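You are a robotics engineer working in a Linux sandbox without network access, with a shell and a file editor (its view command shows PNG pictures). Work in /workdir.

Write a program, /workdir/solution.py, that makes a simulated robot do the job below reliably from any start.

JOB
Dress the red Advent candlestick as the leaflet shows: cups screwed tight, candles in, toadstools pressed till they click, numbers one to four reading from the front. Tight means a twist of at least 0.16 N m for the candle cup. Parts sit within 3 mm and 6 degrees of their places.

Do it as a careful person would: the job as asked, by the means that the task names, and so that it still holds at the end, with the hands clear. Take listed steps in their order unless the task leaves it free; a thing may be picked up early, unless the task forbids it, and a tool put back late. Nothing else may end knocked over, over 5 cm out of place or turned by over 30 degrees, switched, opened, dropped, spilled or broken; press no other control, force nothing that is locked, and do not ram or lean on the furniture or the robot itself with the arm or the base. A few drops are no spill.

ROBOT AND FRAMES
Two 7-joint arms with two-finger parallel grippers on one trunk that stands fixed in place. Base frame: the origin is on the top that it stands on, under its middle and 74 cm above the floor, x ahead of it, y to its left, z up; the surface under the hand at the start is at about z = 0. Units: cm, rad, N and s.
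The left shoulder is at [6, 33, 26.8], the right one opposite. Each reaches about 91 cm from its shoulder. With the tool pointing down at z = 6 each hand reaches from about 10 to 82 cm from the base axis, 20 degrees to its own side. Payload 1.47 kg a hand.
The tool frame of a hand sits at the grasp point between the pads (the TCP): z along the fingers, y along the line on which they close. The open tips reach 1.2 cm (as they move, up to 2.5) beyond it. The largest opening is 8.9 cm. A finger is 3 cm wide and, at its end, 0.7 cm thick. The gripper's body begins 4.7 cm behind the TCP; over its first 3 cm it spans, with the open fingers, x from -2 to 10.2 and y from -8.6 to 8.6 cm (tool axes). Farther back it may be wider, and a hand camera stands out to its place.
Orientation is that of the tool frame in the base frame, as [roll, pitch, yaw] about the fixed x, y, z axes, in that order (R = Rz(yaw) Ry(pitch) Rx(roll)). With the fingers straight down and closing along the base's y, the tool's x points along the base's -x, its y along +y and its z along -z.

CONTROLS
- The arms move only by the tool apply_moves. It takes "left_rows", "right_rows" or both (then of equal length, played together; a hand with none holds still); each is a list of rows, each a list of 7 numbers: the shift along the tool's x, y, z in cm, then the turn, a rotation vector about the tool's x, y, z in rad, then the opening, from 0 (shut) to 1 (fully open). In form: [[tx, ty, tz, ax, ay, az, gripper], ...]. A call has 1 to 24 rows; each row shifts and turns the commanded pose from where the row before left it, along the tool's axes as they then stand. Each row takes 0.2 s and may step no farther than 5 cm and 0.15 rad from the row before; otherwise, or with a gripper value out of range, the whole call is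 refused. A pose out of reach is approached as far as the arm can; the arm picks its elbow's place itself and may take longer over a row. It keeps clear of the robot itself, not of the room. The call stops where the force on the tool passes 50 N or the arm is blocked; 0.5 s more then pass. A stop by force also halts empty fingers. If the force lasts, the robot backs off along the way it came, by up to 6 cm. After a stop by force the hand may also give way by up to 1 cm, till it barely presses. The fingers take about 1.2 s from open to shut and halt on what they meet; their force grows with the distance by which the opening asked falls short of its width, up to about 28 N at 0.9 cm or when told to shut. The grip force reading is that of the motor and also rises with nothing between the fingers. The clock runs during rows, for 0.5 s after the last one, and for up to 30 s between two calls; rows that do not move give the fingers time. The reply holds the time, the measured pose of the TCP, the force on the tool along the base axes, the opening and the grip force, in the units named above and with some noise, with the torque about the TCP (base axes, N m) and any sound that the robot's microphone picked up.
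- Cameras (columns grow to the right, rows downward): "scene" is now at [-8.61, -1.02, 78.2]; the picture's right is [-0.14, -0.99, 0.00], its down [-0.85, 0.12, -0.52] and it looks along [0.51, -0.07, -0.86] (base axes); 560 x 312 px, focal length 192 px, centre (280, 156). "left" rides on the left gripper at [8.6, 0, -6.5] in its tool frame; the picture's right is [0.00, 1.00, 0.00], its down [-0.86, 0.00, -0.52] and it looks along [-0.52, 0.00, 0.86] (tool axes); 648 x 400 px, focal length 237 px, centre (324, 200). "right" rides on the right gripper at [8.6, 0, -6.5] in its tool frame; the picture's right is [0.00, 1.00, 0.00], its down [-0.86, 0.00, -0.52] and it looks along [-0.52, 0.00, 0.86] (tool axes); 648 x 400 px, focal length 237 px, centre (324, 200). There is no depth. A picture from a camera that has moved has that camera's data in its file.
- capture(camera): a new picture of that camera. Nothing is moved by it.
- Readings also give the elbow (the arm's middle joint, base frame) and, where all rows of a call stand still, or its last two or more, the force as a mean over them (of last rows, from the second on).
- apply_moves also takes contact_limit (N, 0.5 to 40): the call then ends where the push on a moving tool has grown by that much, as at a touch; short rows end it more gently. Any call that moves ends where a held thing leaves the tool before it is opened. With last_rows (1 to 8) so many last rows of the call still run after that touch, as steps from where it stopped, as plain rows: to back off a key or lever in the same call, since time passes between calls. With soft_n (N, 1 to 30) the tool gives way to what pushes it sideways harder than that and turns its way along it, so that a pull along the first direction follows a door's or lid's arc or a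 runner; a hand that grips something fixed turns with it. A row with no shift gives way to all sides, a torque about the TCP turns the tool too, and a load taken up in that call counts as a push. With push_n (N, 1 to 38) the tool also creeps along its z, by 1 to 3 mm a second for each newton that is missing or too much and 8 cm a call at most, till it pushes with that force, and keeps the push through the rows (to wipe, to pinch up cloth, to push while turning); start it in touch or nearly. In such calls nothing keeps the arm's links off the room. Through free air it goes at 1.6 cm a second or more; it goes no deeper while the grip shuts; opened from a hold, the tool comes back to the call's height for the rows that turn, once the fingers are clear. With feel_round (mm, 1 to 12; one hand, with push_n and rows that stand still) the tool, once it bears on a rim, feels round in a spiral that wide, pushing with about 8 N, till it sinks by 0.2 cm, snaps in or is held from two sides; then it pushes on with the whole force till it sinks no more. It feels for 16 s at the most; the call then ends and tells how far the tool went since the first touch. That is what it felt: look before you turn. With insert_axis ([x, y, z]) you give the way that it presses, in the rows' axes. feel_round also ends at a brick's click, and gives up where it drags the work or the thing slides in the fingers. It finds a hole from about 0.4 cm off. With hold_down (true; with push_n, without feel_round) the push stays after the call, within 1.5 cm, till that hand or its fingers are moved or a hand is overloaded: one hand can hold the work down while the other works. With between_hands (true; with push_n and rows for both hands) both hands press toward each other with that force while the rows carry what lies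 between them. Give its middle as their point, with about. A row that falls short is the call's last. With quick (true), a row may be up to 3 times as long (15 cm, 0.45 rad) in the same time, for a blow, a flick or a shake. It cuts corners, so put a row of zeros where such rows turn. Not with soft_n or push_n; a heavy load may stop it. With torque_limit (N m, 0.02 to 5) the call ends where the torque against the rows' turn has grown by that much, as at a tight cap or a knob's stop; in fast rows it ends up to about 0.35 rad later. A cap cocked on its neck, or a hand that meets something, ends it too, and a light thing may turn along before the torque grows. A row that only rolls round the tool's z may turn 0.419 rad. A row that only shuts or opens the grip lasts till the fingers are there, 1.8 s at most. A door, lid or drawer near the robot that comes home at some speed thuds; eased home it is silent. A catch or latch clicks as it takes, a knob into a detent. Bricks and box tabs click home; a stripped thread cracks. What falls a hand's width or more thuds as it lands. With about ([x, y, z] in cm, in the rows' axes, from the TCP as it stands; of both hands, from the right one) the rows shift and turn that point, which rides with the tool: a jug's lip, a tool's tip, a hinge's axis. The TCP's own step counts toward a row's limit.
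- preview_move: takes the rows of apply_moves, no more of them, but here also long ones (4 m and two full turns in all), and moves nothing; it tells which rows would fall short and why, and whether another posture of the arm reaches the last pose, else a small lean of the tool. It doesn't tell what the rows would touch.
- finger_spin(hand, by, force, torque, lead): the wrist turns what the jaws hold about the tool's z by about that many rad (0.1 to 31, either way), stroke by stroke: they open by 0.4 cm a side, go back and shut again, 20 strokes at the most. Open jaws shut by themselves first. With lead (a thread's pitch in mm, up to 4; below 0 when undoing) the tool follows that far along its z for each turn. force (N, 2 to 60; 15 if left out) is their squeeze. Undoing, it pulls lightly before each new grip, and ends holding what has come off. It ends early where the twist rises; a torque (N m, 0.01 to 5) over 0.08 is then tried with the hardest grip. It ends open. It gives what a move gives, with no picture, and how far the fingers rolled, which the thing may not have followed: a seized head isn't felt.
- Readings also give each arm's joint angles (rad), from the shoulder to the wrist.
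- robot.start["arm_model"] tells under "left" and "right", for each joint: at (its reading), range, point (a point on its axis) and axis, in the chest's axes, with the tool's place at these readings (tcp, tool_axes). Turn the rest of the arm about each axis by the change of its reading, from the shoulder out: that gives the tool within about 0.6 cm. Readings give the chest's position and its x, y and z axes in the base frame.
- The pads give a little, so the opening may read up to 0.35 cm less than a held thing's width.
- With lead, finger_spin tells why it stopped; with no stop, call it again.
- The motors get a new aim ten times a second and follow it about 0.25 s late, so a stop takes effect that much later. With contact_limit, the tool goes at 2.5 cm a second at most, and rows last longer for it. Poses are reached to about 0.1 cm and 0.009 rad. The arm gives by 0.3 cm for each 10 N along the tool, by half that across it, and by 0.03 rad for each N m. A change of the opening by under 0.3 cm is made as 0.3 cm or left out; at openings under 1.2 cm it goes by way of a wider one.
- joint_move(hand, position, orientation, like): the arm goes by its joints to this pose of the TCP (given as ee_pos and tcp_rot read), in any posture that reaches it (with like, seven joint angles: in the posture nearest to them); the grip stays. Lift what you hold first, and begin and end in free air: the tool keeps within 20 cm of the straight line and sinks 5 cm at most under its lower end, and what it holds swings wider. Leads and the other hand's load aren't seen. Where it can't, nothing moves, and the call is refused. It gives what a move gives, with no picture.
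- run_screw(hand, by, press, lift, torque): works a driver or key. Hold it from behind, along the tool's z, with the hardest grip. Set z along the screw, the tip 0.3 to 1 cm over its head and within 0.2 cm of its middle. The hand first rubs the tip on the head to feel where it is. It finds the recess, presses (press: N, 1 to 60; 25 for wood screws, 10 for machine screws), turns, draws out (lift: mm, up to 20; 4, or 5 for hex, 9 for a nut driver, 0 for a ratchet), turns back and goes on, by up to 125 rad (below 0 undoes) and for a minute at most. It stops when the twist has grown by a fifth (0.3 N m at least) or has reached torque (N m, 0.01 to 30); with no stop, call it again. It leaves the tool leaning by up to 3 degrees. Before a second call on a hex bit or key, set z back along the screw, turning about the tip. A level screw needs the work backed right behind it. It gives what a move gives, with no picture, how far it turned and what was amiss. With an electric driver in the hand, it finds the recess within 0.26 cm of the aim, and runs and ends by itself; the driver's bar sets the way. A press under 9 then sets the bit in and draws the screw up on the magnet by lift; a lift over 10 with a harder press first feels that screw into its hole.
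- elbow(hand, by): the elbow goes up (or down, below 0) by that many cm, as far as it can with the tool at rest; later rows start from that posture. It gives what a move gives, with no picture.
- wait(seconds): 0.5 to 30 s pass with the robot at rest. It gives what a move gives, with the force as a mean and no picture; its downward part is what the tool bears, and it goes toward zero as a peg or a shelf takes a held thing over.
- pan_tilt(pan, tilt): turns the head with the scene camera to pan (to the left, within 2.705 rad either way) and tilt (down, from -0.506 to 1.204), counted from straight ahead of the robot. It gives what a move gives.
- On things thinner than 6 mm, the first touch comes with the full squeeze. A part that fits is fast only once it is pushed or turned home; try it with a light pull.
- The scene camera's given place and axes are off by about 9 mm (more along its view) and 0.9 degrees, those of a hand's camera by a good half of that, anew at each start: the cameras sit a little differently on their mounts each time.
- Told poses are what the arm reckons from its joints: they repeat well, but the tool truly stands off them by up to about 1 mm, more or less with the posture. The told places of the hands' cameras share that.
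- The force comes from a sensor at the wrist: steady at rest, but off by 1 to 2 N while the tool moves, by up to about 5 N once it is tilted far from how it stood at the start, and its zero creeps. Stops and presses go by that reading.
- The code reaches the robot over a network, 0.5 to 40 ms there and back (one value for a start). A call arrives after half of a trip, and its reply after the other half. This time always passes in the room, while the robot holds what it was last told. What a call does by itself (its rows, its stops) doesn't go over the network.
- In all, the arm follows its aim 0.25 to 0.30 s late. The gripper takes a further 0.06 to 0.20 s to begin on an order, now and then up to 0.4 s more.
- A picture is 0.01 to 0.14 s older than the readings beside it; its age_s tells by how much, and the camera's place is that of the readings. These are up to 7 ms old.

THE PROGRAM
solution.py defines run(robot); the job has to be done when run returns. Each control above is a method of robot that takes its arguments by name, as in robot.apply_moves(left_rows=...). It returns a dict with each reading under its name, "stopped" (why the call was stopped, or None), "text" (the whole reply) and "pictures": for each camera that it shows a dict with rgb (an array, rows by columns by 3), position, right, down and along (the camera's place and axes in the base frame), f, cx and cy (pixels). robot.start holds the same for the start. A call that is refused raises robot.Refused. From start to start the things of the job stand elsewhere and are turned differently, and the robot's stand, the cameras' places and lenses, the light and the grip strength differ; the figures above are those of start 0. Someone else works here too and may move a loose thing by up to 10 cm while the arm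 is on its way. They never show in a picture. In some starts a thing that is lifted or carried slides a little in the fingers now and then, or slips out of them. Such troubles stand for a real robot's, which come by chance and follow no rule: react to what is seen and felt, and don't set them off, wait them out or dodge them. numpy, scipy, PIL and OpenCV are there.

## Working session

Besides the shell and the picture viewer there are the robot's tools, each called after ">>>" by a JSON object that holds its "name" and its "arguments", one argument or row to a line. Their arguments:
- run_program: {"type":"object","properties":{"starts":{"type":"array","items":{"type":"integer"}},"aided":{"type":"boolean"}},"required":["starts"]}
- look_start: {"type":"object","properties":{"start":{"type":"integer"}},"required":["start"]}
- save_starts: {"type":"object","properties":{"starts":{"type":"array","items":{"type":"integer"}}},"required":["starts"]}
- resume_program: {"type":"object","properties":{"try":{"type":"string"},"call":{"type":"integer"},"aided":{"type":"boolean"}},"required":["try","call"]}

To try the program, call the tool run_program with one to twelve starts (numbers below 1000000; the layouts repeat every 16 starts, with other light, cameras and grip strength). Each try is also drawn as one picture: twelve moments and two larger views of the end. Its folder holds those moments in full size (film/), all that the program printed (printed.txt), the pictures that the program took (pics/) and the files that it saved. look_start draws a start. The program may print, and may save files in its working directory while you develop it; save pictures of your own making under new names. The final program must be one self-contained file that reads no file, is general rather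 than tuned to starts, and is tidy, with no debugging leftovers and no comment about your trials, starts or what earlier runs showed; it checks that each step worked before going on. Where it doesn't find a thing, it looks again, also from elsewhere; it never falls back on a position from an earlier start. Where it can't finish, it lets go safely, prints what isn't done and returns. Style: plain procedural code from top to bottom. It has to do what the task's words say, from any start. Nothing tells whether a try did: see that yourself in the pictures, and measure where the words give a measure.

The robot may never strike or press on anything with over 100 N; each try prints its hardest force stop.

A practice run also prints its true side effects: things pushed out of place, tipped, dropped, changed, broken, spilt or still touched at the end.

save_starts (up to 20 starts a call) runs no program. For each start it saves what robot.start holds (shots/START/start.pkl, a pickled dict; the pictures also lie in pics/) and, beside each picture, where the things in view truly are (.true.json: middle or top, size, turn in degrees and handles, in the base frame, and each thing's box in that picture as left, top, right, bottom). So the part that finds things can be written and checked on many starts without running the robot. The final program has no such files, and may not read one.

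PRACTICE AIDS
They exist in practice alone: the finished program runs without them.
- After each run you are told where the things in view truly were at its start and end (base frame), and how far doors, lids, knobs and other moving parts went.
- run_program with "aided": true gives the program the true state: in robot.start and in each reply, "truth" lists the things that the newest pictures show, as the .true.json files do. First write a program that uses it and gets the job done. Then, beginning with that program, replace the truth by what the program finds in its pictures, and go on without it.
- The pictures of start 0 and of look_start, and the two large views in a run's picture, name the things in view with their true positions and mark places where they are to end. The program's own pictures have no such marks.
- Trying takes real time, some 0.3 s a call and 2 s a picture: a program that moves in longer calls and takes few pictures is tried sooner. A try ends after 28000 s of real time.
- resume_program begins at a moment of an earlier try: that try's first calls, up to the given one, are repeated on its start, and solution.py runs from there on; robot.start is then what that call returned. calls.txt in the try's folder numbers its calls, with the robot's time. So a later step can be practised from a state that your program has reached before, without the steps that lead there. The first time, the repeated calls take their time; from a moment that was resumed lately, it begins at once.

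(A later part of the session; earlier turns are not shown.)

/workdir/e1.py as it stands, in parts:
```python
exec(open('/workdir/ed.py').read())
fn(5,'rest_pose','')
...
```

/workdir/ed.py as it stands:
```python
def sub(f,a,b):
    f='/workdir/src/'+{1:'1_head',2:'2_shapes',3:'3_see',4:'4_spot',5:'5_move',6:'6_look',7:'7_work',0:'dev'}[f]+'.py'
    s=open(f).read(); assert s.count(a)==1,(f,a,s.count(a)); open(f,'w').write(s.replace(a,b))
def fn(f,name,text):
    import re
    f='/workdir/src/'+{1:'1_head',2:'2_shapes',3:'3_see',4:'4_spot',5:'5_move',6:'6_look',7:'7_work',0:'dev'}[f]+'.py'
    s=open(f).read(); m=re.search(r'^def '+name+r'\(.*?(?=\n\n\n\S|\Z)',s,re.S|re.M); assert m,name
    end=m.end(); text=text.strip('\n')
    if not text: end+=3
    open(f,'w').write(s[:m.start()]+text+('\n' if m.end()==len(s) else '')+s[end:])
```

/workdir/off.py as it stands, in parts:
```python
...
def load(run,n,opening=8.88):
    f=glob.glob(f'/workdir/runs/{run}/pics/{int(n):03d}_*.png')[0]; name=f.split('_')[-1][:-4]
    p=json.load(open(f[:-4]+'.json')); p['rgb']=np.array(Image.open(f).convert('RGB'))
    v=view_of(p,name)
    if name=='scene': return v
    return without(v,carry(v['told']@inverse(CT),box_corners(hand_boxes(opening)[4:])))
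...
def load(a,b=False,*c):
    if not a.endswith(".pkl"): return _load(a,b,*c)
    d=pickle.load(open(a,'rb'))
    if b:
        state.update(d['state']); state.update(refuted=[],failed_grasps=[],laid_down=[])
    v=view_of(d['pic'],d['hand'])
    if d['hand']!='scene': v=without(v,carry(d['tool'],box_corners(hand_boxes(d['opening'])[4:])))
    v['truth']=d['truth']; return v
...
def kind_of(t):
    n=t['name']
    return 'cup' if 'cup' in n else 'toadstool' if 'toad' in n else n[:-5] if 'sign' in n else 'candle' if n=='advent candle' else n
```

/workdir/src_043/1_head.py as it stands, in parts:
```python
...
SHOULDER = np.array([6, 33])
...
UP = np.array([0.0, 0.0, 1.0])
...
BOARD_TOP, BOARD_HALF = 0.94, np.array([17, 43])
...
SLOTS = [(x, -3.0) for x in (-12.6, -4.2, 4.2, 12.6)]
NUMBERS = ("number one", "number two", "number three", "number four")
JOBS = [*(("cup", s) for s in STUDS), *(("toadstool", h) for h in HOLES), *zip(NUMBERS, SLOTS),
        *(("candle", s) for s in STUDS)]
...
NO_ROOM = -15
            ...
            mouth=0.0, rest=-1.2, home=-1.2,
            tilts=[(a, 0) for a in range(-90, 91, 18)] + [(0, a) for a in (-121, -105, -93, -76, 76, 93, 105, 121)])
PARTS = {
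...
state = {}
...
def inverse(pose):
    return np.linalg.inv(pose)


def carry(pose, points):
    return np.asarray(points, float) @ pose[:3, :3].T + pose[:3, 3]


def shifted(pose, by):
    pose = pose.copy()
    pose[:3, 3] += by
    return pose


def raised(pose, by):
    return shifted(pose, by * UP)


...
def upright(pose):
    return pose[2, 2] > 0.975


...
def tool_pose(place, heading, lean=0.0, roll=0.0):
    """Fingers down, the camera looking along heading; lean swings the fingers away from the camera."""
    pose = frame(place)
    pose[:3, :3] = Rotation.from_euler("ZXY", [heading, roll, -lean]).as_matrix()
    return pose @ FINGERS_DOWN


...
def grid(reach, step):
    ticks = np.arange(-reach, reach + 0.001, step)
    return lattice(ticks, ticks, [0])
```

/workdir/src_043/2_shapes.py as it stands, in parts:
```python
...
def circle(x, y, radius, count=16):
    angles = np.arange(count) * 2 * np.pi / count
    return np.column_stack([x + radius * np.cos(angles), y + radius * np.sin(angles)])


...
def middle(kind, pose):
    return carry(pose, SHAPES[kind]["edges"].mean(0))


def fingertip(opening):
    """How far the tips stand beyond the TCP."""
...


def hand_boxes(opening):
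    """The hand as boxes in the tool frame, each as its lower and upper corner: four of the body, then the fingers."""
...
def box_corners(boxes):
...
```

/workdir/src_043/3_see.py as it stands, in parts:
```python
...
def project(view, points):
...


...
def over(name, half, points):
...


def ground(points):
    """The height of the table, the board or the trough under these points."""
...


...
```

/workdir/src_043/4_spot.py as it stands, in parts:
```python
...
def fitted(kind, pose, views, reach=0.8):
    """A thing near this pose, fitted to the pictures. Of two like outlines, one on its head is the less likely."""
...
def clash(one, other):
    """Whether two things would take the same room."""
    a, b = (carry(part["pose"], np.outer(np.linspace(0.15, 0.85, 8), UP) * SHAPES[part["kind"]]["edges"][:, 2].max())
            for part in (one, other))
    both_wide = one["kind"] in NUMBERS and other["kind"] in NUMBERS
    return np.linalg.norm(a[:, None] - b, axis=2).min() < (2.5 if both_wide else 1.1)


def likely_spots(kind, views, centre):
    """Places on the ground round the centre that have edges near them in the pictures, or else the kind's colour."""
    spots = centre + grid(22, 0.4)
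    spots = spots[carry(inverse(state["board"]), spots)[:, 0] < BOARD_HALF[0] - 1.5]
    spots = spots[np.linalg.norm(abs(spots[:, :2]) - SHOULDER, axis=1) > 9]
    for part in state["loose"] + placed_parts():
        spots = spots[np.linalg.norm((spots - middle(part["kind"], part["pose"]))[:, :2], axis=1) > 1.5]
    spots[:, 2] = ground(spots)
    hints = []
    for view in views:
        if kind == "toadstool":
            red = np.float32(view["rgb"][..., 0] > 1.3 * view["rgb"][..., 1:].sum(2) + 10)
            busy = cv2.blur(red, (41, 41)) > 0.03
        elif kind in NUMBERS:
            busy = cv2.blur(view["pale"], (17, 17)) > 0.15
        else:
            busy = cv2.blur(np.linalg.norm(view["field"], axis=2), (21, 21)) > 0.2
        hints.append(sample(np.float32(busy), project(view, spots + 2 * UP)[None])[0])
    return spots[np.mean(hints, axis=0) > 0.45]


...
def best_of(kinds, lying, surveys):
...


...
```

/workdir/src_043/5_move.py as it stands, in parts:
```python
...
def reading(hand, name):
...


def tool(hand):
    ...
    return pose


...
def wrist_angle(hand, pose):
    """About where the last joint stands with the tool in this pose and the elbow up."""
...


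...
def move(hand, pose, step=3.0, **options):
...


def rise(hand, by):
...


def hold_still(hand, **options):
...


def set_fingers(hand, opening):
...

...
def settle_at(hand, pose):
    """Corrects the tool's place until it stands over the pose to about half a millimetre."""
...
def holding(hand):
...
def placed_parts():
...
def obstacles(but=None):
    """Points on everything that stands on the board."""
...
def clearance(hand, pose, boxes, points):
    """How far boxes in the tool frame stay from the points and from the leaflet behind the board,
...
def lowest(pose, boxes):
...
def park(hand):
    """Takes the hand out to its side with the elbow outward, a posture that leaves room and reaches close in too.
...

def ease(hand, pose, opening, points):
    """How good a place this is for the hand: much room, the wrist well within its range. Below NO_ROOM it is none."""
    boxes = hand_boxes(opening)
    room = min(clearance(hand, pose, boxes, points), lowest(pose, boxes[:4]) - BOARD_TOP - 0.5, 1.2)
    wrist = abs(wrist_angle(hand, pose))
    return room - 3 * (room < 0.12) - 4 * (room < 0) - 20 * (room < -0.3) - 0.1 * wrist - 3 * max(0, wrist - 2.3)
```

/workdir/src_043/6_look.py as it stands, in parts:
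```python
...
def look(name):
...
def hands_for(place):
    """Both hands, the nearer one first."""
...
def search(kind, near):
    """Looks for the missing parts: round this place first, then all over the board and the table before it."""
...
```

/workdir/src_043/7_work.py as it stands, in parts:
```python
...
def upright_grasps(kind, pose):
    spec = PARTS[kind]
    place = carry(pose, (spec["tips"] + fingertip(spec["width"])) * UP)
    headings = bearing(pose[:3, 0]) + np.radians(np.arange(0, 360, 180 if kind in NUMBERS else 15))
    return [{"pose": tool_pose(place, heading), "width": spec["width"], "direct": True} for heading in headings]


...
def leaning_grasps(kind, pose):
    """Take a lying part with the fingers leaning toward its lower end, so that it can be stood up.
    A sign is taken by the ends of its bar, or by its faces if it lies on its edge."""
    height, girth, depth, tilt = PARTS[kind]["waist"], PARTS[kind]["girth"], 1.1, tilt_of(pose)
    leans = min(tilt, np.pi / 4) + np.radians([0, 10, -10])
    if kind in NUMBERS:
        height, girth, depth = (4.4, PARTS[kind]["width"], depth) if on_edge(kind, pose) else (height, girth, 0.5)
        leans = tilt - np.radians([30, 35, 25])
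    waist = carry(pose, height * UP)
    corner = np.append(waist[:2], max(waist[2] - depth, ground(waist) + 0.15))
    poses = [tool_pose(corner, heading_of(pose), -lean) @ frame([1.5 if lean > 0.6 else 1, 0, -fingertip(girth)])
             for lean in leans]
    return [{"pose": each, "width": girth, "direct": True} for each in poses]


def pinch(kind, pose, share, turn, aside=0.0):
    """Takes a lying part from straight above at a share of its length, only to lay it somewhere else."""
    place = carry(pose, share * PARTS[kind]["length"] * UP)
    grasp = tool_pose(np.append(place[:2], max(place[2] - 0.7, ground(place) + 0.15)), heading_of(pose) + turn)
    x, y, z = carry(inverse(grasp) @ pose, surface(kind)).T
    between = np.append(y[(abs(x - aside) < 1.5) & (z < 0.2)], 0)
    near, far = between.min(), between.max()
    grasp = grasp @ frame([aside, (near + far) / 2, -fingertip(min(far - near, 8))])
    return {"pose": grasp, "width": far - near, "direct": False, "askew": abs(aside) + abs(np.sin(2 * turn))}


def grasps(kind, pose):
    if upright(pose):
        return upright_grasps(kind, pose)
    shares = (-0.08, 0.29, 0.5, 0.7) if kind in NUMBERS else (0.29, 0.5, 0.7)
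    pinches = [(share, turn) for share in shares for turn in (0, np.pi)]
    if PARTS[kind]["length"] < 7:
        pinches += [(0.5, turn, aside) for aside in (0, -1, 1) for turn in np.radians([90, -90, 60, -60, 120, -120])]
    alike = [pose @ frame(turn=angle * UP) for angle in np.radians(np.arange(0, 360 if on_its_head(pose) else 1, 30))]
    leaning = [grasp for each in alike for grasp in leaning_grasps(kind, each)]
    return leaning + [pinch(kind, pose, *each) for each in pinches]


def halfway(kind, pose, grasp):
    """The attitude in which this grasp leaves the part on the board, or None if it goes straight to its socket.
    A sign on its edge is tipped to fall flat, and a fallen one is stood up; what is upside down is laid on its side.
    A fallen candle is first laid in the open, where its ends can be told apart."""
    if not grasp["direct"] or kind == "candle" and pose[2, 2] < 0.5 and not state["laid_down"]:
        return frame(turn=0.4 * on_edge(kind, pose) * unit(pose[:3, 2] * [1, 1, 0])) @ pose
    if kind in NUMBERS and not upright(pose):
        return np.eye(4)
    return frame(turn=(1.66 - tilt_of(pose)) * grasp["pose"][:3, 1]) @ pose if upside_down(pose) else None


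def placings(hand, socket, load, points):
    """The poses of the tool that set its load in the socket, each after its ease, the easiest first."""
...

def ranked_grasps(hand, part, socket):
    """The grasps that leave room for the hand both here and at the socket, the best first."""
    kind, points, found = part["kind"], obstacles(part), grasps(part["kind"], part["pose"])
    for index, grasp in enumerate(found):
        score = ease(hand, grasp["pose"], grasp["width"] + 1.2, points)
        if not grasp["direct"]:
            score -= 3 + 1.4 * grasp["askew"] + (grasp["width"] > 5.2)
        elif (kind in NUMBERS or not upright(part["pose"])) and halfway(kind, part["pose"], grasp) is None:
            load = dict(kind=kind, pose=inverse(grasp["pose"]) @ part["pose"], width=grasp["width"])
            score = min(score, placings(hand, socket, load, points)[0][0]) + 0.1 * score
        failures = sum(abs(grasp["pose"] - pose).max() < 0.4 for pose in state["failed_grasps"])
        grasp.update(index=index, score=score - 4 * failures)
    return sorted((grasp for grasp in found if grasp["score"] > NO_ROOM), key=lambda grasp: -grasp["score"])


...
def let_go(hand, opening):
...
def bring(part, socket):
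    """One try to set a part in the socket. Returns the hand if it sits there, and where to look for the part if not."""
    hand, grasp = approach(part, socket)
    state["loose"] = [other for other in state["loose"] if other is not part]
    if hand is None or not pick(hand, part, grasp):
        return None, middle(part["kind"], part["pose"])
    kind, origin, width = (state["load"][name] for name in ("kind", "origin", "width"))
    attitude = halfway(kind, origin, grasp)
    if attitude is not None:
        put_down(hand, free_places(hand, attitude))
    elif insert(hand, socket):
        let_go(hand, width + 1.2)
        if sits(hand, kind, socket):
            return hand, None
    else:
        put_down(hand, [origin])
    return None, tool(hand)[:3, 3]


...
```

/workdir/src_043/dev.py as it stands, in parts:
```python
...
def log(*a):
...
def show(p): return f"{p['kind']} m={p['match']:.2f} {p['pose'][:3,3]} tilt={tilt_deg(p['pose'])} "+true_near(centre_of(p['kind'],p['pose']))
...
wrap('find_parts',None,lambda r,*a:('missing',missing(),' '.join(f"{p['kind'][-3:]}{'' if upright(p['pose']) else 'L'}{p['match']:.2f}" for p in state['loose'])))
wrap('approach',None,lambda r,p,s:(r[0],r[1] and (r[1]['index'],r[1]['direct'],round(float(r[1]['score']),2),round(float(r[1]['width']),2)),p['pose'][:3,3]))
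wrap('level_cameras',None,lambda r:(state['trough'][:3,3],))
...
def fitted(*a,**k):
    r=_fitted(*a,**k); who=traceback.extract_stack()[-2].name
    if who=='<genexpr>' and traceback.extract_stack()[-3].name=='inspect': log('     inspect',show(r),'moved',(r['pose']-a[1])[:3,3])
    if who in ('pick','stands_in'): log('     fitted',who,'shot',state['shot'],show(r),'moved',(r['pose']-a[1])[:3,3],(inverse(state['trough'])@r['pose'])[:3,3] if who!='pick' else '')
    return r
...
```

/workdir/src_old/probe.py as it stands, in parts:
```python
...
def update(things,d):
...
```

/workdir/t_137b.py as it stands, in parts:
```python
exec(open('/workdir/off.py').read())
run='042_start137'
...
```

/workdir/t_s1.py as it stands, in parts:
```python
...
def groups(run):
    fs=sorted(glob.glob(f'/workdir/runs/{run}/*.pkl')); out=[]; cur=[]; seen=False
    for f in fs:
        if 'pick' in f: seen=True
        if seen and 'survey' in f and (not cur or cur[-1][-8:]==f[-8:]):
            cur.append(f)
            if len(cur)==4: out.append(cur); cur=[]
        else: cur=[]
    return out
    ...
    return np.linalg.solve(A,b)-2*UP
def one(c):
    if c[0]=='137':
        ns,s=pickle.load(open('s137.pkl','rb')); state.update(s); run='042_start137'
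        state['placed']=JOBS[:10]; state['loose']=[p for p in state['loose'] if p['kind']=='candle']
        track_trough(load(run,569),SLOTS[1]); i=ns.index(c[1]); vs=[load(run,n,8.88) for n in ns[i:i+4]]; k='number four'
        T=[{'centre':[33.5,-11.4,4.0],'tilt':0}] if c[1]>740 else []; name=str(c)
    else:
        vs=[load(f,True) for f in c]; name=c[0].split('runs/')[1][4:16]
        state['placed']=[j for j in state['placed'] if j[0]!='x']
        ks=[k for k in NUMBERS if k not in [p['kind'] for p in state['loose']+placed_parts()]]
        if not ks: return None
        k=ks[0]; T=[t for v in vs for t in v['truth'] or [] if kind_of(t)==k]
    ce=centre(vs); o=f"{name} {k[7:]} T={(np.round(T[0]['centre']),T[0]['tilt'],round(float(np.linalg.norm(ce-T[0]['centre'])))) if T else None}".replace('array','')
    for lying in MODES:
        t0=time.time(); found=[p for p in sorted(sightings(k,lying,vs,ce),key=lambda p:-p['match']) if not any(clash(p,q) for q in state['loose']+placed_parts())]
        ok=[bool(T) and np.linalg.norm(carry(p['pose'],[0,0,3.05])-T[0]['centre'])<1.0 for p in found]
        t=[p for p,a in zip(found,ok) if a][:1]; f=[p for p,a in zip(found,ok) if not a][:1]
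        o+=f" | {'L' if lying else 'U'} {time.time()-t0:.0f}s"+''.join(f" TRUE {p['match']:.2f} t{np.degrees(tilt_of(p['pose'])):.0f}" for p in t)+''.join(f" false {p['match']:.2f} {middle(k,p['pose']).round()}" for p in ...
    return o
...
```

```bash
cd /workdir && cat > crops.py <<'P'
exec(open('/workdir/off.py').read())
rows=[]
for a in sys.argv[1:]:
    run,p=a.split(':'); p=np.array(p.split(','),float); ims=[]
    for f in sorted(glob.glob(f'runs/{run}/*.pkl')):
        d=pickle.load(open(f,'rb'))
        if d['hand']=='scene' or not any('sign' in t['name'] and np.linalg.norm(p-t['centre'])<0.5 for t in d['truth'] or []): continue
        v=load(f,True); u=project(v,p)
        ims.append(cv2.resize(cv2.getRectSubPix(d['pic']['rgb'],(120,120),tuple(map(float,u))),None,fx=2.5,fy=2.5,interpolation=cv2.INTER_CUBIC)[...,::-1].copy()); cv2.putText(ims[-1],run[4:]+' '+f.split('/')[-1][:3],(3,14),0,.5,(0,255,255),1)
        if len(ims)==5: break
    rows.append(np.hstack(ims+[np.zeros((300,300,3),np.uint8)]*(5-len(ims))))
cv2.imwrite('v/a.png',np.vstack(rows))
P
python crops.py 043_start200:28.8,-11.2,2.2 043_start203:29,-11.8,3.5 043_start203:17.9,-11.4,0.3 043_start206:36.1,-2.4,4.4 043_start207:24.1,-15.1,4.0; grep -A12 "#94\] DROPPED" runs/043_start207/log.txt | cut -c1-230
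```

```text
[132 #94] DROPPED at [ 22.76 -12.87  16.42]
[132 #94]    insert -> False
[135 #96]    put_down -> None
[154 #112]    find_parts -> missing [] two0.39 ree0.38 our0.42 cup0.82 cup0.81 cup0.77 dle0.73 dle0.72 ool0.69 cup0.67 dle0.67 ool0.66 dle0.65 ool0.60 one0.44
[164 #114]    approach -> right (1, True, -7.75, 0.6) [ 24.15 -15.19   0.94]
[165 #116]      fitted pick shot 23 number one m=0.76 [ 24.12 -15.08   0.98] tilt=0.9 T:r one sign d=[ 0.05 -0.09 -0.03] tilt=2 yaw=52.0 moved [-0.04  0.11  0.04] 
[165 #116]      fitted pick shot 23 number one m=0.50 [ 24.12 -15.12   0.95] tilt=1.0 T:r one sign d=[ 0.05 -0.03 -0.  ] tilt=2 yaw=52.0 moved [-0.03  0.06  0.02] 
[172 #120]        apply_ r {'contact_limit': 4} [ 24.15 -15.1    6.76] F [-0.8 -0.2  1.3] [-129.     0.2   -0.2] op 1.84 q7 0.661 stopped in row 16 (right hand): CONTACT
[179 #125]    pick -> False right op 1.84 angles [-153.    0.   -0.] None
[197 #141]    find_parts -> missing [] two0.39 ree0.38 our0.42 cup0.82 cup0.81 cup0.77 dle0.73 dle0.72 ool0.69 cup0.67 dle0.67 ool0.66 dle0.65 ool0.60 one0.44
[205 #143]    approach -> right (0, True, -10.53, 0.6) [ 24.07 -15.14   0.93]
[206 #145]      fitted pick shot 28 number one m=0.69 [ 24.   -15.15   0.94] tilt=1.0 T:r one sign d=[0.05 0.08 0.01] tilt=1 yaw=52.0 moved [-0.07 -0.01  0.01] 
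[206 #145]      fitted pick shot 28 number one m=0.49 [ 24.03 -15.1    0.93] tilt=1.3 T:r one sign d=[0.02 0.04 0.02] tilt=1 yaw=52.0 moved [-0.04  0.04  0.  ] 
```

View /workdir/v/a.png

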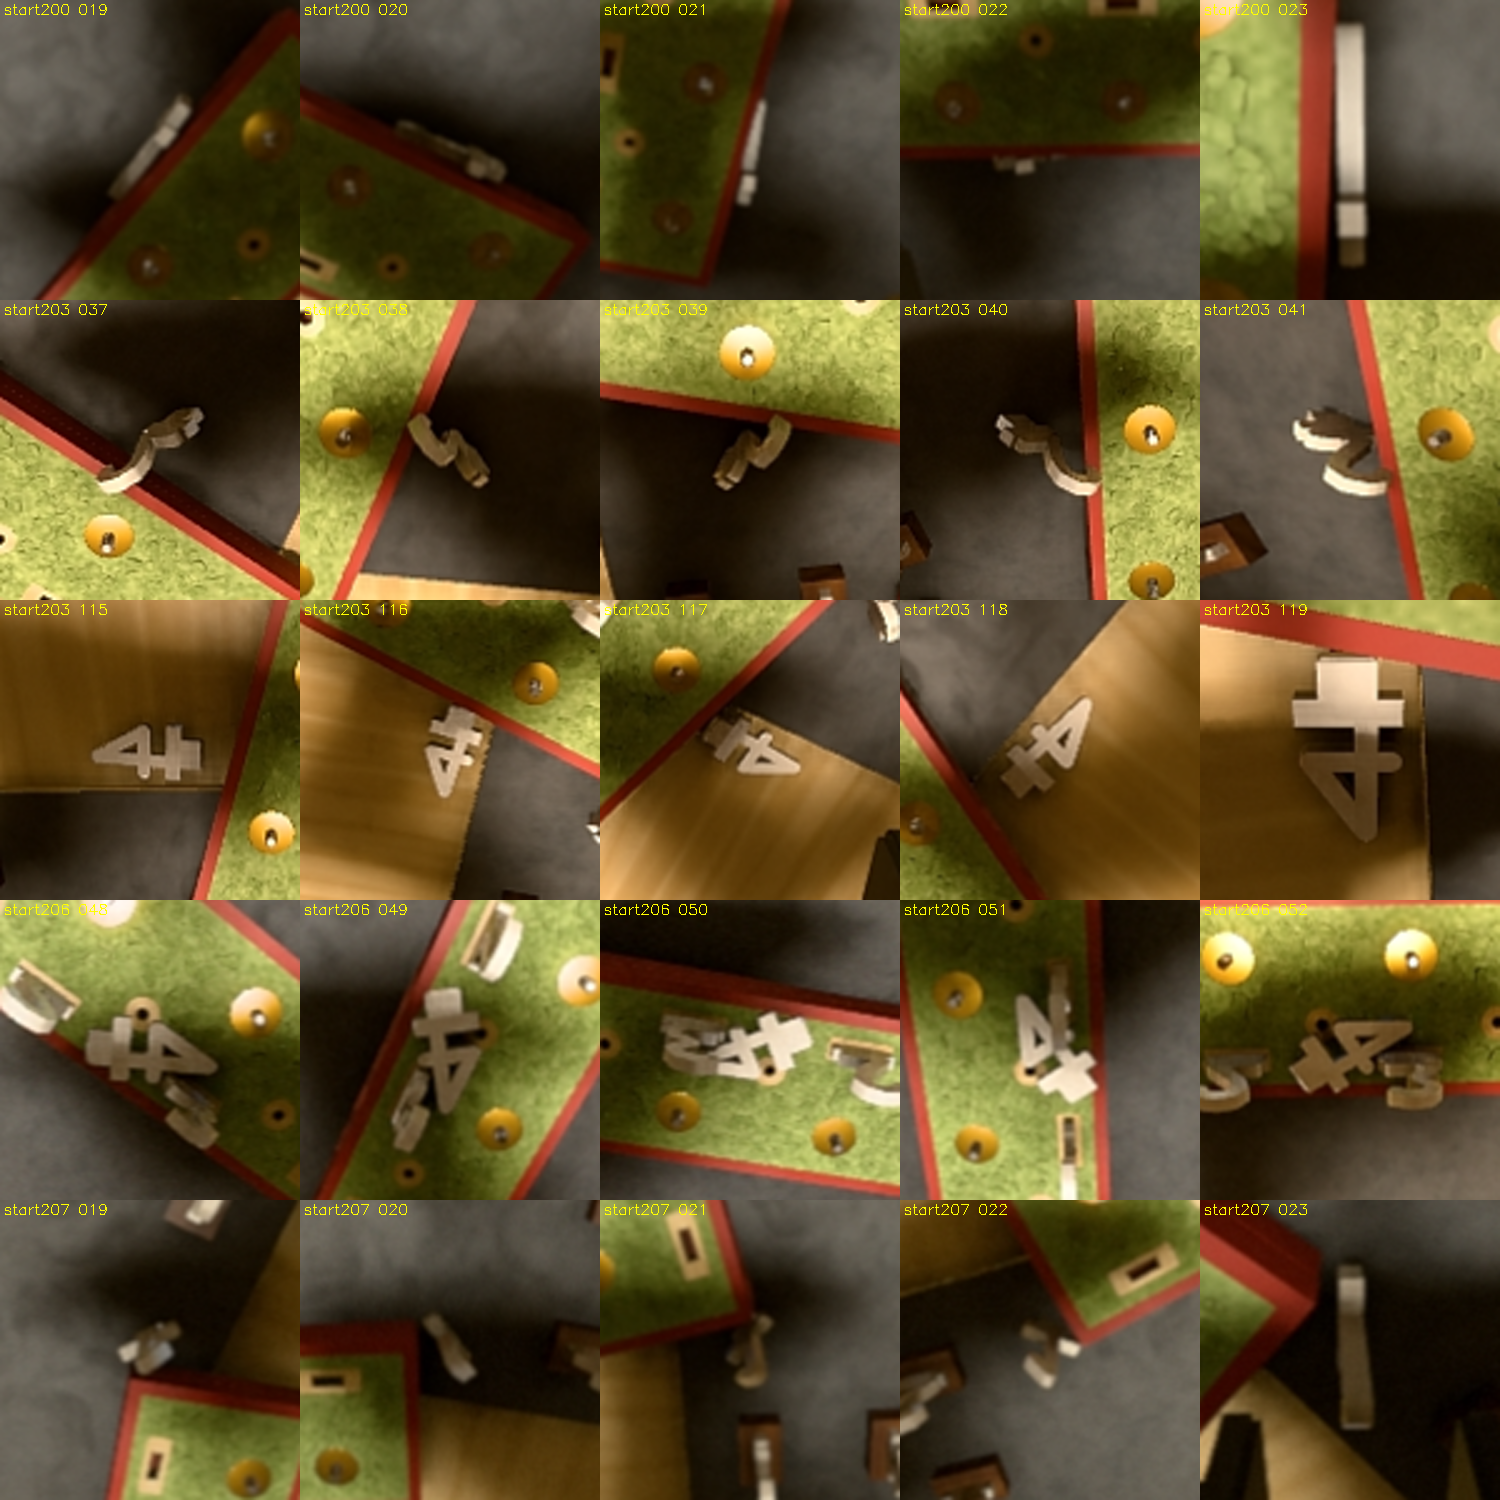

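```bash
cd /workdir && cat src/x_r.py; cat ed.py; python - <<'P'
import pickle,glob
for f in sorted(glob.glob('runs/043_start203/03[7-9]*.pkl'))[:1]:
    print([t for t in pickle.load(open(f,'rb'))['truth'] if 'two' in t['name']])
P
grep -B1 -A9 "#666\] DROPPED" runs/043_start203/log.txt | cut -c1-220
```

```text
JOBS[:]=[j for j in JOBS if j[0] in("cup","candle")]
_ts=take_stock
def take_stock():
    state['placed']=JOBS[:NPLACED]; _ts(); search_all()
def search_all():
    if 'candle' in missing(): search('candle',carry(state['board'],[5,29,0]))
steady_trough=lambda:None
_ep=easiest_part
def easiest_part(kind,socket):
    return next((p for p in state['loose'] if not upright(p['pose'])),None) or _ep(kind,socket)
_fp=fit_part
def fit_part(k,s):
    _fp(k,s); raise RuntimeError('enough')
def sub(f,a,b):
    f='/workdir/src/'+{1:'1_head',2:'2_shapes',3:'3_see',4:'4_spot',5:'5_move',6:'6_look',7:'7_work',0:'dev'}[f]+'.py'
    s=open(f).read(); assert s.count(a)==1,(f,a,s.count(a)); open(f,'w').write(s.replace(a,b))
def fn(f,name,text):
    import re
    f='/workdir/src/'+{1:'1_head',2:'2_shapes',3:'3_see',4:'4_spot',5:'5_move',6:'6_look',7:'7_work',0:'dev'}[f]+'.py'
    s=open(f).read(); m=re.search(r'^def '+name+r'\(.*?(?=\n\n\n\S|\Z)',s,re.S|re.M); assert m,name
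    end=m.end(); text=text.strip('\n')
    if not text: end+=3
    open(f,'w').write(s[:m.start()]+text+('\n' if m.end()==len(s) else '')+s[end:])
[{'name': 'number two sign', 'centre': [29.0, -11.8, 3.5], 'size': [3.0, 0.6, 6.1], 'yaw': -133.0, 'tilt': 45, 'foot_top_z': [0.3, 6.8]}]
[1001 #660]    pick -> True right op 0.59 angles [91. -0. -0.] [-0.01  0.    4.95]
[1013 #666] DROPPED at [19.57 -4.38 13.62]
[1013 #666]    insert -> False
[1016 #668]    put_down -> None
[1032 #684]    find_parts -> missing [] cup0.84 cup0.81 cup0.78 dle0.76 dle0.74 dle0.69 dle0.69 ool0.66 cup0.64 ool0.63 oolL0.57 ourL0.48
[1032 #685]       preview r right hand would fall short: row 13, 14, 15, 16, 17, 18, 19, 20, 21 (row 13: joint 4 at its end (1 is at the shoulder); short by 0.8 cm and 0.122 rad; no clear posture reaches the last pose fr
[1032 #686]       preview r right hand would fall short: row 13, 14, 15, 16, 17, 18, 19, 20, 21, 22 (row 13: joint 4 at its end (1 is at the shoulder); short by 0.6 cm and 0.105 rad; no clear posture reaches the last pos
[1032 #687]       preview r right hand would fall short: row 13, 14, 15, 16, 17, 18, 19, 20, 21, 22 (row 13: joint 4 at its end (1 is at the shoulder); short by 0.7 cm and 0.105 rad; no clear posture reaches the last pos
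[1055 #689]    approach -> right (7, False, -1.84, 3.03) [18.2  -8.51  0.3 ]
[1056 #691]      fitted pick shot 119 number four m=0.61 [18.15 -8.44  0.45] tilt=91.1 T: four sign d=[ 0.04  0.07 -0.1 ] tilt=90 yaw=-5.0 moved [-0.05  0.07  0.15] 
[1056 #691]      fitted pick shot 119 number four m=0.52 [18.14 -8.5   0.34] tilt=90.0 T: four sign d=[ 0.03  0.14 -0.04] tilt=90 yaw=-5.0 moved [-0.05  0.01  0.04] 
```

```bash
cd /workdir && python - <<'P'
exec(open('/workdir/ed.py').read())
sub(1,'''            tilts=[(a, 0) for a in range(-90, 91, 18)] + [(0, a) for a in (-121, -105, -93, -76, 76, 93, 105, 121)])''',
'''            tilts=[(a, 0) for a in range(-90, 91, 18)] + [(0, b) for a in (42, 76, 93, 105, 121) for b in (a, -a)])''')
sub(4,'''    both_wide = one["kind"] in NUMBERS and other["kind"] in NUMBERS
    return np.linalg.norm(a[:, None] - b, axis=2).min() < (2.5 if both_wide else 1.1)
''','''    signs_in_line = {one["kind"], other["kind"]} <= set(NUMBERS) and abs(one["pose"][:, 1] @ other["pose"][:, 1]) > 0.8
    return np.linalg.norm(a[:, None] - b, axis=2).min() < (2.5 if signs_in_line else 1.1)
''')
fn(5,'ease','''
def ease(hand, pose, opening, points):
    """How good a place this is for the hand: much room, the wrist well within its range. Below NO_ROOM it is none."""
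    boxes = hand_boxes(opening)
    room = min(clearance(hand, pose, boxes, points), lowest(pose, boxes[:4]) - BOARD_TOP - 0.5, 1.2)
    fingers = carry(pose, box_corners(boxes[4:]))
    if over("board", BOARD_HALF - 0.2, fingers[fingers[..., 2] < BOARD_TOP - 0.4]).any():
        room = min(room, -0.1)
    wrist = abs(wrist_angle(hand, pose))
    return room - 3 * (room < 0.12) - 4 * (room < 0) - 20 * (room < -0.3) - 0.1 * wrist - 3 * max(0, wrist - 2.3)
''')
sub(7,'''    return [{"pose": tool_pose(place, heading), "width": spec["width"], "direct": True} for heading in headings]''',
'''    return [{"pose": tool_pose(place, heading), "width": spec["width"], "detour": 0} for heading in headings]''')
sub(7,'''"width": girth, "direct": True}''','''"width": girth, "detour": 0}''')
sub(7,'''    return {"pose": grasp, "width": far - near, "direct": False, "askew": abs(aside) + abs(np.sin(2 * turn))}
''','''    askew = abs(aside) + abs(np.sin(2 * turn))
    return {"pose": grasp, "width": far - near, "detour": 3 + 1.4 * askew + (far - near > 5.2)}
''')
sub(7,'''def grasps(kind, pose):
    if upright(pose):
        return upright_grasps(kind, pose)
''','''def grasps(kind, pose):
    """The ways to take a part. One with a detour only serves to move it, and is the less welcome the longer that is."""
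    if upright(pose):
        low = upright_grasps(kind, pose)
        return low + [{**grasp, "pose": raised(grasp["pose"], 1.4), "detour": 4} for grasp in low if kind in NUMBERS]
''')
sub(7,'''        pinches += [(0.5, turn, aside) for aside in (0, -1, 1) for turn in np.radians([90, -90, 60, -60, 120, -120])]
''','''        asides = np.array([0, -1, 1]) * (1.3 if kind in NUMBERS else 1)
        pinches += [(0.5, turn, aside) for aside in asides for turn in np.radians([90, -90, 60, -60, 120, -120])]
''')
sub(7,'''def halfway(kind, pose, grasp):''','''def drags(part):
    """The ways to set the shut fingers on a part that lies hemmed in, and to draw it where there is most room."""
    centre = middle(part["kind"], part["pose"])
    around = centre + grid(9, 0.6)
    points = np.r_[obstacles(part), around[ground(around) > ground(centre) + 0.5]] - centre
    way = np.append(max(circle(0, 0, 3.5), key=lambda way: np.linalg.norm(points[:, :2] - way, axis=1).min()), 0)
    return [{"pose": tool_pose(centre + 0.15 * way + fingertip(0) * UP, heading), "width": 0, "detour": 7.5, "way": way}
            for heading in np.radians(np.arange(0, 360, 30)) if not upright(part["pose"])]


def halfway(kind, pose, grasp):''')
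sub(7,'''    if not grasp["direct"] or kind == "candle"''','''    if grasp["detour"] or kind == "candle"''')
fn(7,'ranked_grasps','''
def ranked_grasps(hand, part, socket):
    """The grasps that leave room for the hand both here and at the socket, the best first."""
    kind, points, found = part["kind"], obstacles(part), grasps(part["kind"], part["pose"]) + drags(part)
    for index, grasp in enumerate(found):
        score = ease(hand, grasp["pose"], 0 if "way" in grasp else grasp["width"] + 1.2, points) - grasp["detour"]
        if (kind in NUMBERS or not upright(part["pose"])) and halfway(kind, part["pose"], grasp) is None:
            load = dict(kind=kind, pose=inverse(grasp["pose"]) @ part["pose"], width=grasp["width"])
            score = min(score, placings(hand, socket, load, points)[0][0]) + 0.1 * score
        failures = sum(abs(grasp["pose"] - pose).max() < 0.4 for pose in state["failed_grasps"])
        grasp.update(index=index, score=score - 4 * failures)
    return sorted((grasp for grasp in found if grasp["score"] > NO_ROOM), key=lambda grasp: -grasp["score"])
''')
fn(7,'pick','''
def still_there(hand, part):
    """Whether a close look shows the part where it was seen. Its pose is then measured anew."""
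    kind, view = part["kind"], look(hand)
    now = fitted(kind, part["pose"], [view], 0.2)
    if now["match"] < 0.25 or np.linalg.norm(middle(kind, now["pose"]) - middle(kind, part["pose"])) > 0.5:
        state["refuted"].append(part)
        return False
    part["pose"] = fitted(kind, part["pose"], part["views"] + [view], 0)["pose"]
    return True


def drag(hand, grasp):
    set_fingers(hand, 0)
    move(hand, grasp["pose"], 0.2, contact_limit=3)
    hold_still(hand, push_n=3)
    move(hand, shifted(state["aim"][hand], grasp["way"]), 0.3, push_n=3)
    rise(hand, 5)
    state["failed_grasps"].append(grasp["pose"])


def pick(hand, part, grasp):
    """Takes the part and lifts it. Tells whether the fingers hold it."""
    kind, pose, width = part["kind"], part["pose"], grasp["width"]
    goal = grasps(kind, pose)[grasp["index"]]["pose"]
    set_fingers(hand, width + (2 if ease(hand, goal, width + 2, obstacles()) > 0 else 1.2))
    settle_at(hand, raised(goal, 5))
    if not move(hand, goal, 0.3, contact_limit=4)["stopped"] and settle_at(hand, goal):
        held = inverse(tool(hand)) @ pose
        set_fingers(hand, 0)
        hold_still(hand)
        if abs(reading(hand, "opening") - width + 0.1) < (0.4 * width if grasp["detour"] else 0.5):
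            held[1, 3] *= grasp["detour"] > 0
            state["load"] = dict(hand=hand, kind=kind, pose=held, width=reading(hand, "opening"), origin=pose)
            move(hand, raised(state["aim"][hand], 3), 0.5)
            if holding(hand):
                return True
    state["failed_grasps"].append(goal)
    let_go(hand, width + 1.2)
    park(hand)
    return False
''')
sub(7,'''    if hand is None or not pick(hand, part, grasp):
        return None, middle(part["kind"], part["pose"])
''','''    seen = hand is not None and still_there(hand, part)
    if seen and "way" in grasp:
        drag(hand, grasp)
    if not seen or "way" in grasp or not pick(hand, part, grasp):
        return None, middle(part["kind"], part["pose"])
''')
sub(0,'''r[1]['direct']''','''('drag' if 'way' in r[1] else not r[1]['detour'])''')
sub(0,'''if who in ('pick','stands_in'): log('     fitted',who,''','''who={'still_there':'pick'}.get(who,who)
    if who in ('pick','stands_in'): log('     fitted',who,''')
sub(0,'''        pickle.dump({'pic\'''','''        who={'still_there':'pick'}.get(who,who)
        pickle.dump({'pic\'''')
P
grep -n '"direct"\|askew' src/[1-7]*.py; awk 'length>120{print FILENAME": "$0}' src/[1-7]_*.py; cat > t_s2.py <<'P'
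exec(open('/workdir/t_s1.py').read().split("def one(c)")[0])
def one(c):
    run,n=c.split(':'); fs=sorted(glob.glob(f'runs/{run}/*.pkl'))[int(n)-1:int(n)+3]
    vs=[load(f,True) for f in fs]; nx=len([j for j in state['placed'] if j[0]=='x'])
    state['placed']=[j for j in state['placed'] if j[0]!='x']
    k=[k for k in NUMBERS if k not in [p['kind'] for p in state['loose']+placed_parts()]][nx]
    T=[t for v in vs for t in v['truth'] or [] if kind_of(t)==k]; ce=centre(vs); t0=time.time()
    found=[p for p in best_of([k],True,[{'views':vs,'centre':ce}]) if not any(clash(p,q) for q in state['loose']+placed_parts())]
    o=f"{c} {k} T={T and (T[0]['centre'],T[0]['tilt'],T[0]['yaw'])} {time.time()-t0:.0f}s"
    for p in found[:2]: o+='\n    '+show(p)
    if found:
        state['loose'].append(found[0])
        o+='\n    '+' '.join(f"{g['index']}{'D' if 'way' in g else ''}({g['score']:.1f},w{g['width']:.1f})" for g in ranked_grasps(hands_for(ce)[0],found[0],SLOTS[NUMBERS.index(k)])[:8])+str([g['way'] for g in drags(found[0])[:1]])
    return o
with Pool(2) as P: print('\n'.join(P.map(one,sys.argv[1:],1)))
P
python t_s2.py 043_start200:19 043_start203:37 043_start203:41 043_start203:115 043_start206:48 043_start207:19
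```

```text
src/7_work.py:39:    askew = abs(aside) + abs(np.sin(2 * turn))
src/7_work.py:40:    return {"pose": grasp, "width": far - near, "detour": 3 + 1.4 * askew + (far - near > 5.2)}
043_start200:19 number one T=([28.8, -11.2, 2.2], 99, 82.0) 8s
    number one m=0.49 [ 28.84 -11.37   2.35] tilt=98 edge=0.99 yaw=103
    number one m=0.43 [ 28.83 -11.43   2.31] tilt=102 edge=-0.98 yaw=-89
    23(-8.8,w6.2) 18(-8.9,w6.2) 4(-10.1,w0.7) 8(-10.3,w0.7) 6(-10.3,w0.7) 3(-10.6,w0.7) 5(-11.0,w0.7) 7(-11.1,w0.7)[array([ 3.23, -1.34,  0.  ])]
043_start203:37 number two T=([29.0, -11.8, 3.5], 45, -133.0) 11s
    number two m=0.43 [ 28.99 -11.94   3.5 ] tilt=45 edge=0.71 yaw=-133
    number two m=0.35 [ 28.99 -11.93   3.51] tilt=44 edge=-0.69 yaw=46
    4(-2.0,w0.6) 6(-2.4,w0.6) 3(-4.5,w0.6) 5(-5.0,w0.6) 1(-5.6,w0.6) 0(-5.6,w0.6) 2(-5.6,w0.6) 22(-6.0,w3.0)[array([-1.34, -3.23,  0.  ])]
043_start203:41 number two T=([29.0, -11.8, 3.5], 45, -133.0) 14s
043_start203:115 number four T=([17.9, -11.4, 0.3], 90, -5.0) 21s
    number four m=0.48 [ 18.05 -11.33   0.34] tilt=89 edge=-0.01 yaw=-5
    number four m=0.30 [ 7.92 -0.3   2.42] tilt=37 edge=-0.01 yaw=80
    37D(-6.3,w0.0) 38D(-6.3,w0.0) 36D(-6.4,w0.0) 39D(-6.4,w0.0) 35D(-6.4,w0.0) 40D(-6.5,w0.0) 34D(-6.5,w0.0) 29D(-6.5,w0.0)[array([-3.5,  0. ,  0. ])]
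043_start206:48 number four T=([36.1, -2.4, 4.4], 90, 14.0) 12s
    number four m=0.51 [36.25 -2.46  4.52] tilt=89 edge=-0.05 yaw=14
    5(-2.8,w3.0) 6(-4.2,w3.0) 14(-5.0,w5.3) 15(-5.0,w5.3) 23(-5.5,w6.1) 18(-5.6,w6.1) 20(-5.8,w4.8) 27(-5.9,w4.8)[array([ 3.23, -1.34,  0.  ])]
043_start207:19 number one T=([24.2, -15.2, 4.0], 2, 52.0) 8s
    number one m=0.44 [ 24.14 -15.23   3.7 ] tilt=0 edge=0.00 yaw=52
    3(-3.6,w0.6) 2(-6.0,w0.6) 1(-7.8,w0.6) 0(-10.4,w0.6)[]
```

```bash
cd /workdir && python - <<'P'
exec(open('/workdir/ed.py').read())
sub(4,'''    spots = spots[np.linalg.norm(abs(spots[:, :2]) - SHOULDER, axis=1) > 9]
''','''    spots = spots[np.minimum(spots[:, 0], np.linalg.norm(abs(spots[:, :2]) - SHOULDER, axis=1)) > 9]
''')
P
cat > src/x_r2.py <<'P'

_ts=take_stock
def take_stock():
    state['placed']=[JOBS[7],JOBS[9]]; _ts()
    search('number four',np.array([18,-11,0.]))
steady_trough=lambda:None
_fp=fit_part
def fit_part(k,s):
    _fp(*JOBS[10]); search('number two',np.array([29,-12,0.])); _fp(*JOBS[8]); raise RuntimeError('enough')
P
./mk.sh src/dev.py src/x_r2.py
```

```text
1582 solution.py
```

>>> {"name": "resume_program", "arguments": {
  "try": "043_start203",
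  "call": 668,
  "aided": true
}}

```text
start 203: the program ran to its end; ended at 1632 s after 420 calls; force stops 0; side effects: none; picture: runs/044_start203/film.png
truly, at the start (base frame, cm): candle trough middle [26.0, -3.9, 2.9], turned 163.0 degrees; advent candle middle [40.0, 28.5, 6.9], turned -90.0 degrees; advent candle middle [40.0, 37.0, 6.9], turned -90.0 degrees; advent candle middle [47.5, 28.5, 6.9], turned -90.0 degrees; advent candle middle [47.5, 37.0, 6.9], turned -90.0 degrees; number one sign middle [32.0, -31.0, 4.2], turned -90.0 degrees; number two sign middle [24.5, -22.5, 4.2], turned -90.0 degrees; number three sign middle [24.5, -31.0, 4.2], turned -90.0 degrees; number four sign middle [32.0, -22.5, 4.2], turned -90.0 degrees; candle cup middle [24.5, 28.5, 2.8], turned -90.0 degrees; candle cup middle [25.7, 35.4, 2.8], turned 148.0 degrees; candle cup middle [33.6, 28.4, 2.8], turned -130.0 degrees; candle cup middle [33.8, 35.9, 2.8], turned 100.0 degrees; wooden toadstool middle [40.5, -19.5, 3.6], turned -90.0 degrees; wooden toadstool middle [38.5, -22.1, 2.4], turned 114.0 degrees; wooden toadstool middle [40.5, -33.5, 3.6], turned -90.0 degrees
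truly, at the end (base frame, cm): candle trough middle [26.0, -3.9, 2.9], turned 163.0 degrees; advent candle middle [40.0, 28.5, 6.9], turned -90.0 degrees; advent candle middle [40.0, 37.0, 6.9], turned -90.0 degrees; advent candle middle [47.5, 28.5, 6.9], turned -90.0 degrees; advent candle middle [47.5, 37.0, 6.9], turned -90.0 degrees; number one sign middle [38.8, -4.7, 6.0], turned 163.0 degrees; number two sign middle [30.8, -2.2, 5.9], turned 163.0 degrees; number three sign middle [25.9, -25.8, 1.9], turned -98.0 degrees; number four sign middle [14.8, 2.6, 5.7], turned 163.0 degrees; candle cup middle [24.5, 28.5, 2.8], turned -90.0 degrees; candle cup middle [25.7, 35.4, 2.8], turned 148.0 degrees; candle cup middle [33.6, 28.4, 2.8], turned -130.0 degrees; candle cup middle [33.8, 35.9, 2.8], turned 100.0 degrees; wooden toadstool middle [40.5, -19.5, 3.6], turned -90.0 degrees; wooden toadstool middle [38.5, -22.3, 2.4], turned 115.0 degrees; wooden toadstool middle [40.5, -33.5, 3.6], turned -90.0 degrees
Stopped: enough
Not done: cup, cup, cup, cup, toadstool, toadstool, toadstool, candle, candle, candle, candle
```

```bash
cd /workdir && ./dl.sh 044_start203; grep -v "preview\|lower\|track_\|fitted stands" runs/044_start203/log.txt | cut -c1-210 | head -60
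```

```text
== 044_start203
number four: r5(-2.87) t91 put_d miss l1(1.03) t90 put_d miss l1(1.07) t0 feel_+ sits+ found0.45 
number two: r4(-1.92) t45 put_d found0.53 l10(-1.81) t90 put_d found0.52 l1(1.07) t90 put_d found0.45 l1(0.51) t0 feel_+ sits+
[1048 #25]    find_trough -> left [26.01 -3.91  4.21] [163.4   -0.79  -0.23] [0.35 0.44 0.24]
[1086 #60]    find_trough -> right [25.98 -3.95  4.23] [163.24  -0.9    0.02] [ 0.25  0.14 -1.47]
[1102 #76]    find_parts -> missing ['number two', 'number four'] cup0.84 cup0.80 cup0.79 dle0.78 dle0.73 dle0.71 dle0.68 ool0.68 ool0.67 cup0.62 oolL0.45
[1102 #76]    level_cameras -> [25.98 -3.95  4.04]
[1147 #92]    find_parts -> missing ['number two'] cup0.84 cup0.80 cup0.79 dle0.78 dle0.73 dle0.71 dle0.68 ool0.68 ool0.67 cup0.62 oolL0.45 ourL0.57
[1147 #92] fit_part ===== number four (12.6, -3.0)
[1178 #97]    approach -> right (5, False, -2.87, 3.03) [19.67 -6.03  4.2 ]
[1179 #99]      fitted pick shot 22 number four m=0.62 [19.69 -5.98  4.32] tilt=91.3 T: four sign d=[-0.04  0.02 -0.05] tilt=91 yaw=89.0 moved [0.02 0.05 0.11] 
[1179 #99]      fitted pick shot 22 number four m=0.57 [19.67 -6.    4.27] tilt=90.9 T: four sign d=[-0.03  0.05 -0.02] tilt=91 yaw=89.0 moved [0.   0.03 0.07] 
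[1192 #108]    pick -> True right op 2.99 angles [179.   0.   0.] [1.76 0.04 2.33]
[1200 #115]        apply_ r {'contact_limit': 3} [31.67 14.34  3.57] F [ 0.5 -0.4  0.8] [-151.     0.1    0.2] op 2.99 q7 0.257 stopped in row 16 (right hand): CONTACT
[1203 #117]    put_down -> None
[1225 #136]    find_parts -> missing ['number two'] cup0.84 cup0.80 cup0.79 dle0.78 dle0.73 dle0.71 dle0.68 ool0.68 ool0.67 cup0.62 oolL0.45 ourL0.57
[1242 #138]    approach -> left (1, True, 1.03, 3.0) [33.13 15.17  1.27]
[1243 #140]      fitted pick shot 27 number four m=0.64 [33.09 15.17  1.4 ] tilt=88.9 T: four sign d=[ 0.04  0.08 -0.25] tilt=90 yaw=120.0 moved [-0.05 -0.    0.13] 
[1243 #140]      fitted pick shot 27 number four m=0.57 [33.12 15.16  1.27] tilt=90.2 T: four sign d=[ 0.02  0.07 -0.06] tilt=90 yaw=120.0 moved [-0.02 -0.01  0.  ] 
[1254 #147]    pick -> True left op 2.99 angles [-150.  -55.   -0.] [-0.46  0.    3.72]
[1265 #155]        apply_ l {'contact_limit': 3} [25.49 15.71  3.8 ] F [0.7 0.4 0.7] [63.2 34.9  0.1] op 2.99 q7 -0.456 stopped in row 17 (left hand): CONTACT
[1269 #157]    put_down -> None
[1284 #173]    find_parts -> missing ['number two'] cup0.84 cup0.80 cup0.79 dle0.78 dle0.73 dle0.71 dle0.68 ool0.68 ool0.67 cup0.62 oolL0.45 our0.51
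[1294 #175]    approach -> left (1, True, 1.07, 0.6) [26.67 17.99  0.96]
[1295 #177]      fitted pick shot 32 number four m=0.86 [26.68 17.97  0.98] tilt=0.1 T: four sign d=[-0.08  0.03 -0.03] tilt=0 yaw=-27.0 moved [ 0.01 -0.02  0.03] 
[1295 #177]      fitted pick shot 32 number four m=0.58 [26.66 17.98  0.96] tilt=0.1 T: four sign d=[-0.06  0.01 -0.01] tilt=0 yaw=-27.0 moved [-0.   -0.01  0.  ] 
[1309 #187]    pick -> True left op 0.59 angles [154.   0.   0.] [ 0.04 -0.    4.88]
[1338 #204]        apply_ l {'contact_limit': 4} [14.73  2.58  7.66] F [0.  0.5 0.9] [-16.7   0.7   0. ] op 0.59 q7 -1.588 stopped in row 11 (left hand): CONTACT
[1338 #204]    feel_for -> True
[1338 #204]    insert -> True
[1342 #208]    sits -> True
[1367 #228]    find_parts -> missing [] cup0.84 cup0.80 cup0.79 dle0.78 dle0.73 dle0.71 dle0.68 ool0.68 ool0.67 cup0.62 oolL0.45 twoL0.45
[1367 #228] fit_part ===== number two (-4.2, -3.0)
[1380 #230]    approach -> right (4, False, -1.92, 0.6) [ 27.7  -13.34   1.44]
[1381 #232]      fitted pick shot 39 number two m=0.78 [ 27.6  -13.38   1.58] tilt=45.2 T:r two sign d=[ 0.04  0.08 -0.23] tilt=45 yaw=-133.0 moved [-0.1  -0.04  0.14] 
[1381 #232]      fitted pick shot 39 number two m=0.51 [ 27.66 -13.33   1.44] tilt=46.1 T:r two sign d=[-0.04  0.02 -0.06] tilt=45 yaw=-133.0 moved [-0.05  0.01  0.  ] 
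[1393 #240]    pick -> True right op 0.59 angles [-133.    0.    0.] [ 0.36 -0.02  2.19]
[1400 #247]        apply_ r {'contact_limit': 3} [36.26 10.96  3.55] F [ 0.4 -0.4  0.5] [-162.4   -0.   -22.9] op 0.59 q7 0.866 stopped in row 16 (right hand): CONTACT
[1404 #249]    put_down -> None
[1425 #268]    find_parts -> missing [] cup0.84 cup0.80 cup0.79 dle0.78 dle0.73 dle0.71 dle0.68 ool0.68 ool0.67 cup0.62 oolL0.45 twoL0.53
[1436 #270]    approach -> left (10, False, -1.81, 2.46) [37.53 12.95  1.15]
[1437 #272]      fitted pick shot 44 number two m=0.62 [37.58 12.92  1.26] tilt=88.6 T:r two sign d=[-0.2  -0.04 -0.13] tilt=90 yaw=-118.0 moved [ 0.06 -0.03  0.1 ] 
[1437 #272]      fitted pick shot 44 number two m=0.55 [37.52 12.95  1.2 ] tilt=89.0 T:r two sign d=[-0.15 -0.07 -0.05] tilt=90 yaw=-118.0 moved [-0.   -0.    0.04] 
[1452 #282]    pick -> True left op 2.44 angles [153.   0.   0.] [-4.26 -0.11  2.42]
[1460 #289]        apply_ l {'contact_limit': 3} [43.55 17.    3.57] F [0.6 0.3 1. ] [33.3  0.2  0.3] op 2.44 q7 -2.375 stopped in row 15 (left hand): CONTACT
[1463 #291]    put_down -> None
[1477 #307]    find_parts -> missing [] cup0.84 cup0.80 cup0.79 dle0.78 dle0.73 dle0.71 dle0.68 ool0.68 ool0.67 cup0.62 oolL0.45 twoL0.52
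[1488 #309]    approach -> left (1, True, 1.07, 3.0) [47.26 19.29  1.13]
[1489 #311]      fitted pick shot 49 number two m=0.53 [47.25 19.23  1.19] tilt=87.4 T:r two sign d=[-0.09  0.12 -0.13] tilt=90 yaw=122.0 moved [-0.01 -0.06  0.06] 
[1489 #311]      fitted pick shot 49 number two m=0.52 [47.25 19.27  1.17] tilt=88.4 T:r two sign d=[-0.09  0.09 -0.05] tilt=90 yaw=122.0 moved [-0.01 -0.02  0.04] 
[1503 #321]    pick -> True left op 2.99 angles [-147.  -53.   -0.] [-0.42 -0.    3.69]
[1514 #329]        apply_ l {'contact_limit': 3} [25.5  15.72  3.81] F [ 0.5 -0.3  1.1] [61.7 35.4 -0. ] op 2.99 q7 -0.447 stopped in row 17 (left hand): CONTACT
[1518 #331]    put_down -> None
[1533 #347]    find_parts -> missing [] cup0.84 cup0.80 cup0.79 dle0.78 dle0.73 dle0.71 dle0.68 ool0.68 ool0.67 cup0.62 oolL0.45 two0.45
[1537 #349]    approach -> left (1, True, 0.51, 0.6) [26.63 17.9   0.96]
[1538 #351]      fitted pick shot 54 number two m=0.79 [26.79 17.8   0.98] tilt=0.2 T:r two sign d=[-0.18  0.11 -0.03] tilt=0 yaw=-29.0 moved [ 0.15 -0.1   0.02] 
[1538 #351]      fitted pick shot 54 number two m=0.50 [26.63 17.88  0.96] tilt=0.2 T:r two sign d=[-0.02  0.02 -0.01] tilt=0 yaw=-29.0 moved [-0.   -0.02  0.01] 
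[1554 #364]    pick -> True left op 0.59 angles [152.  -0.  -0.] [ 0.06 -0.    4.84]
[1579 #378]        apply_ l {'contact_limit': 4} [30.83 -2.25  8.84] F [0.5 0.  0.5] [-16.3   0.7  -0.1] op 0.59 q7 -2.588 stopped in row 3 (left hand): CONTACT
[1587 #385]        apply_ l {'contact_limit': 4} [30.78 -2.22  8.81] F [0.5 0.2 0.6] [-16.5   1.   -0.2] op 0.59 q7 -2.585 stopped in row 3 (left hand): CONTACT
[1620 #412]        apply_ l {'contact_limit': 4} [30.78 -2.16  7.73] F [ 0.4 -1.1  1. ] [-16.7   0.9  -0.2] op 0.59 q7 -2.609 stopped in row 10 (left hand): CONTACT
[1620 #412]    feel_for -> True
[1620 #412]    insert -> True
```

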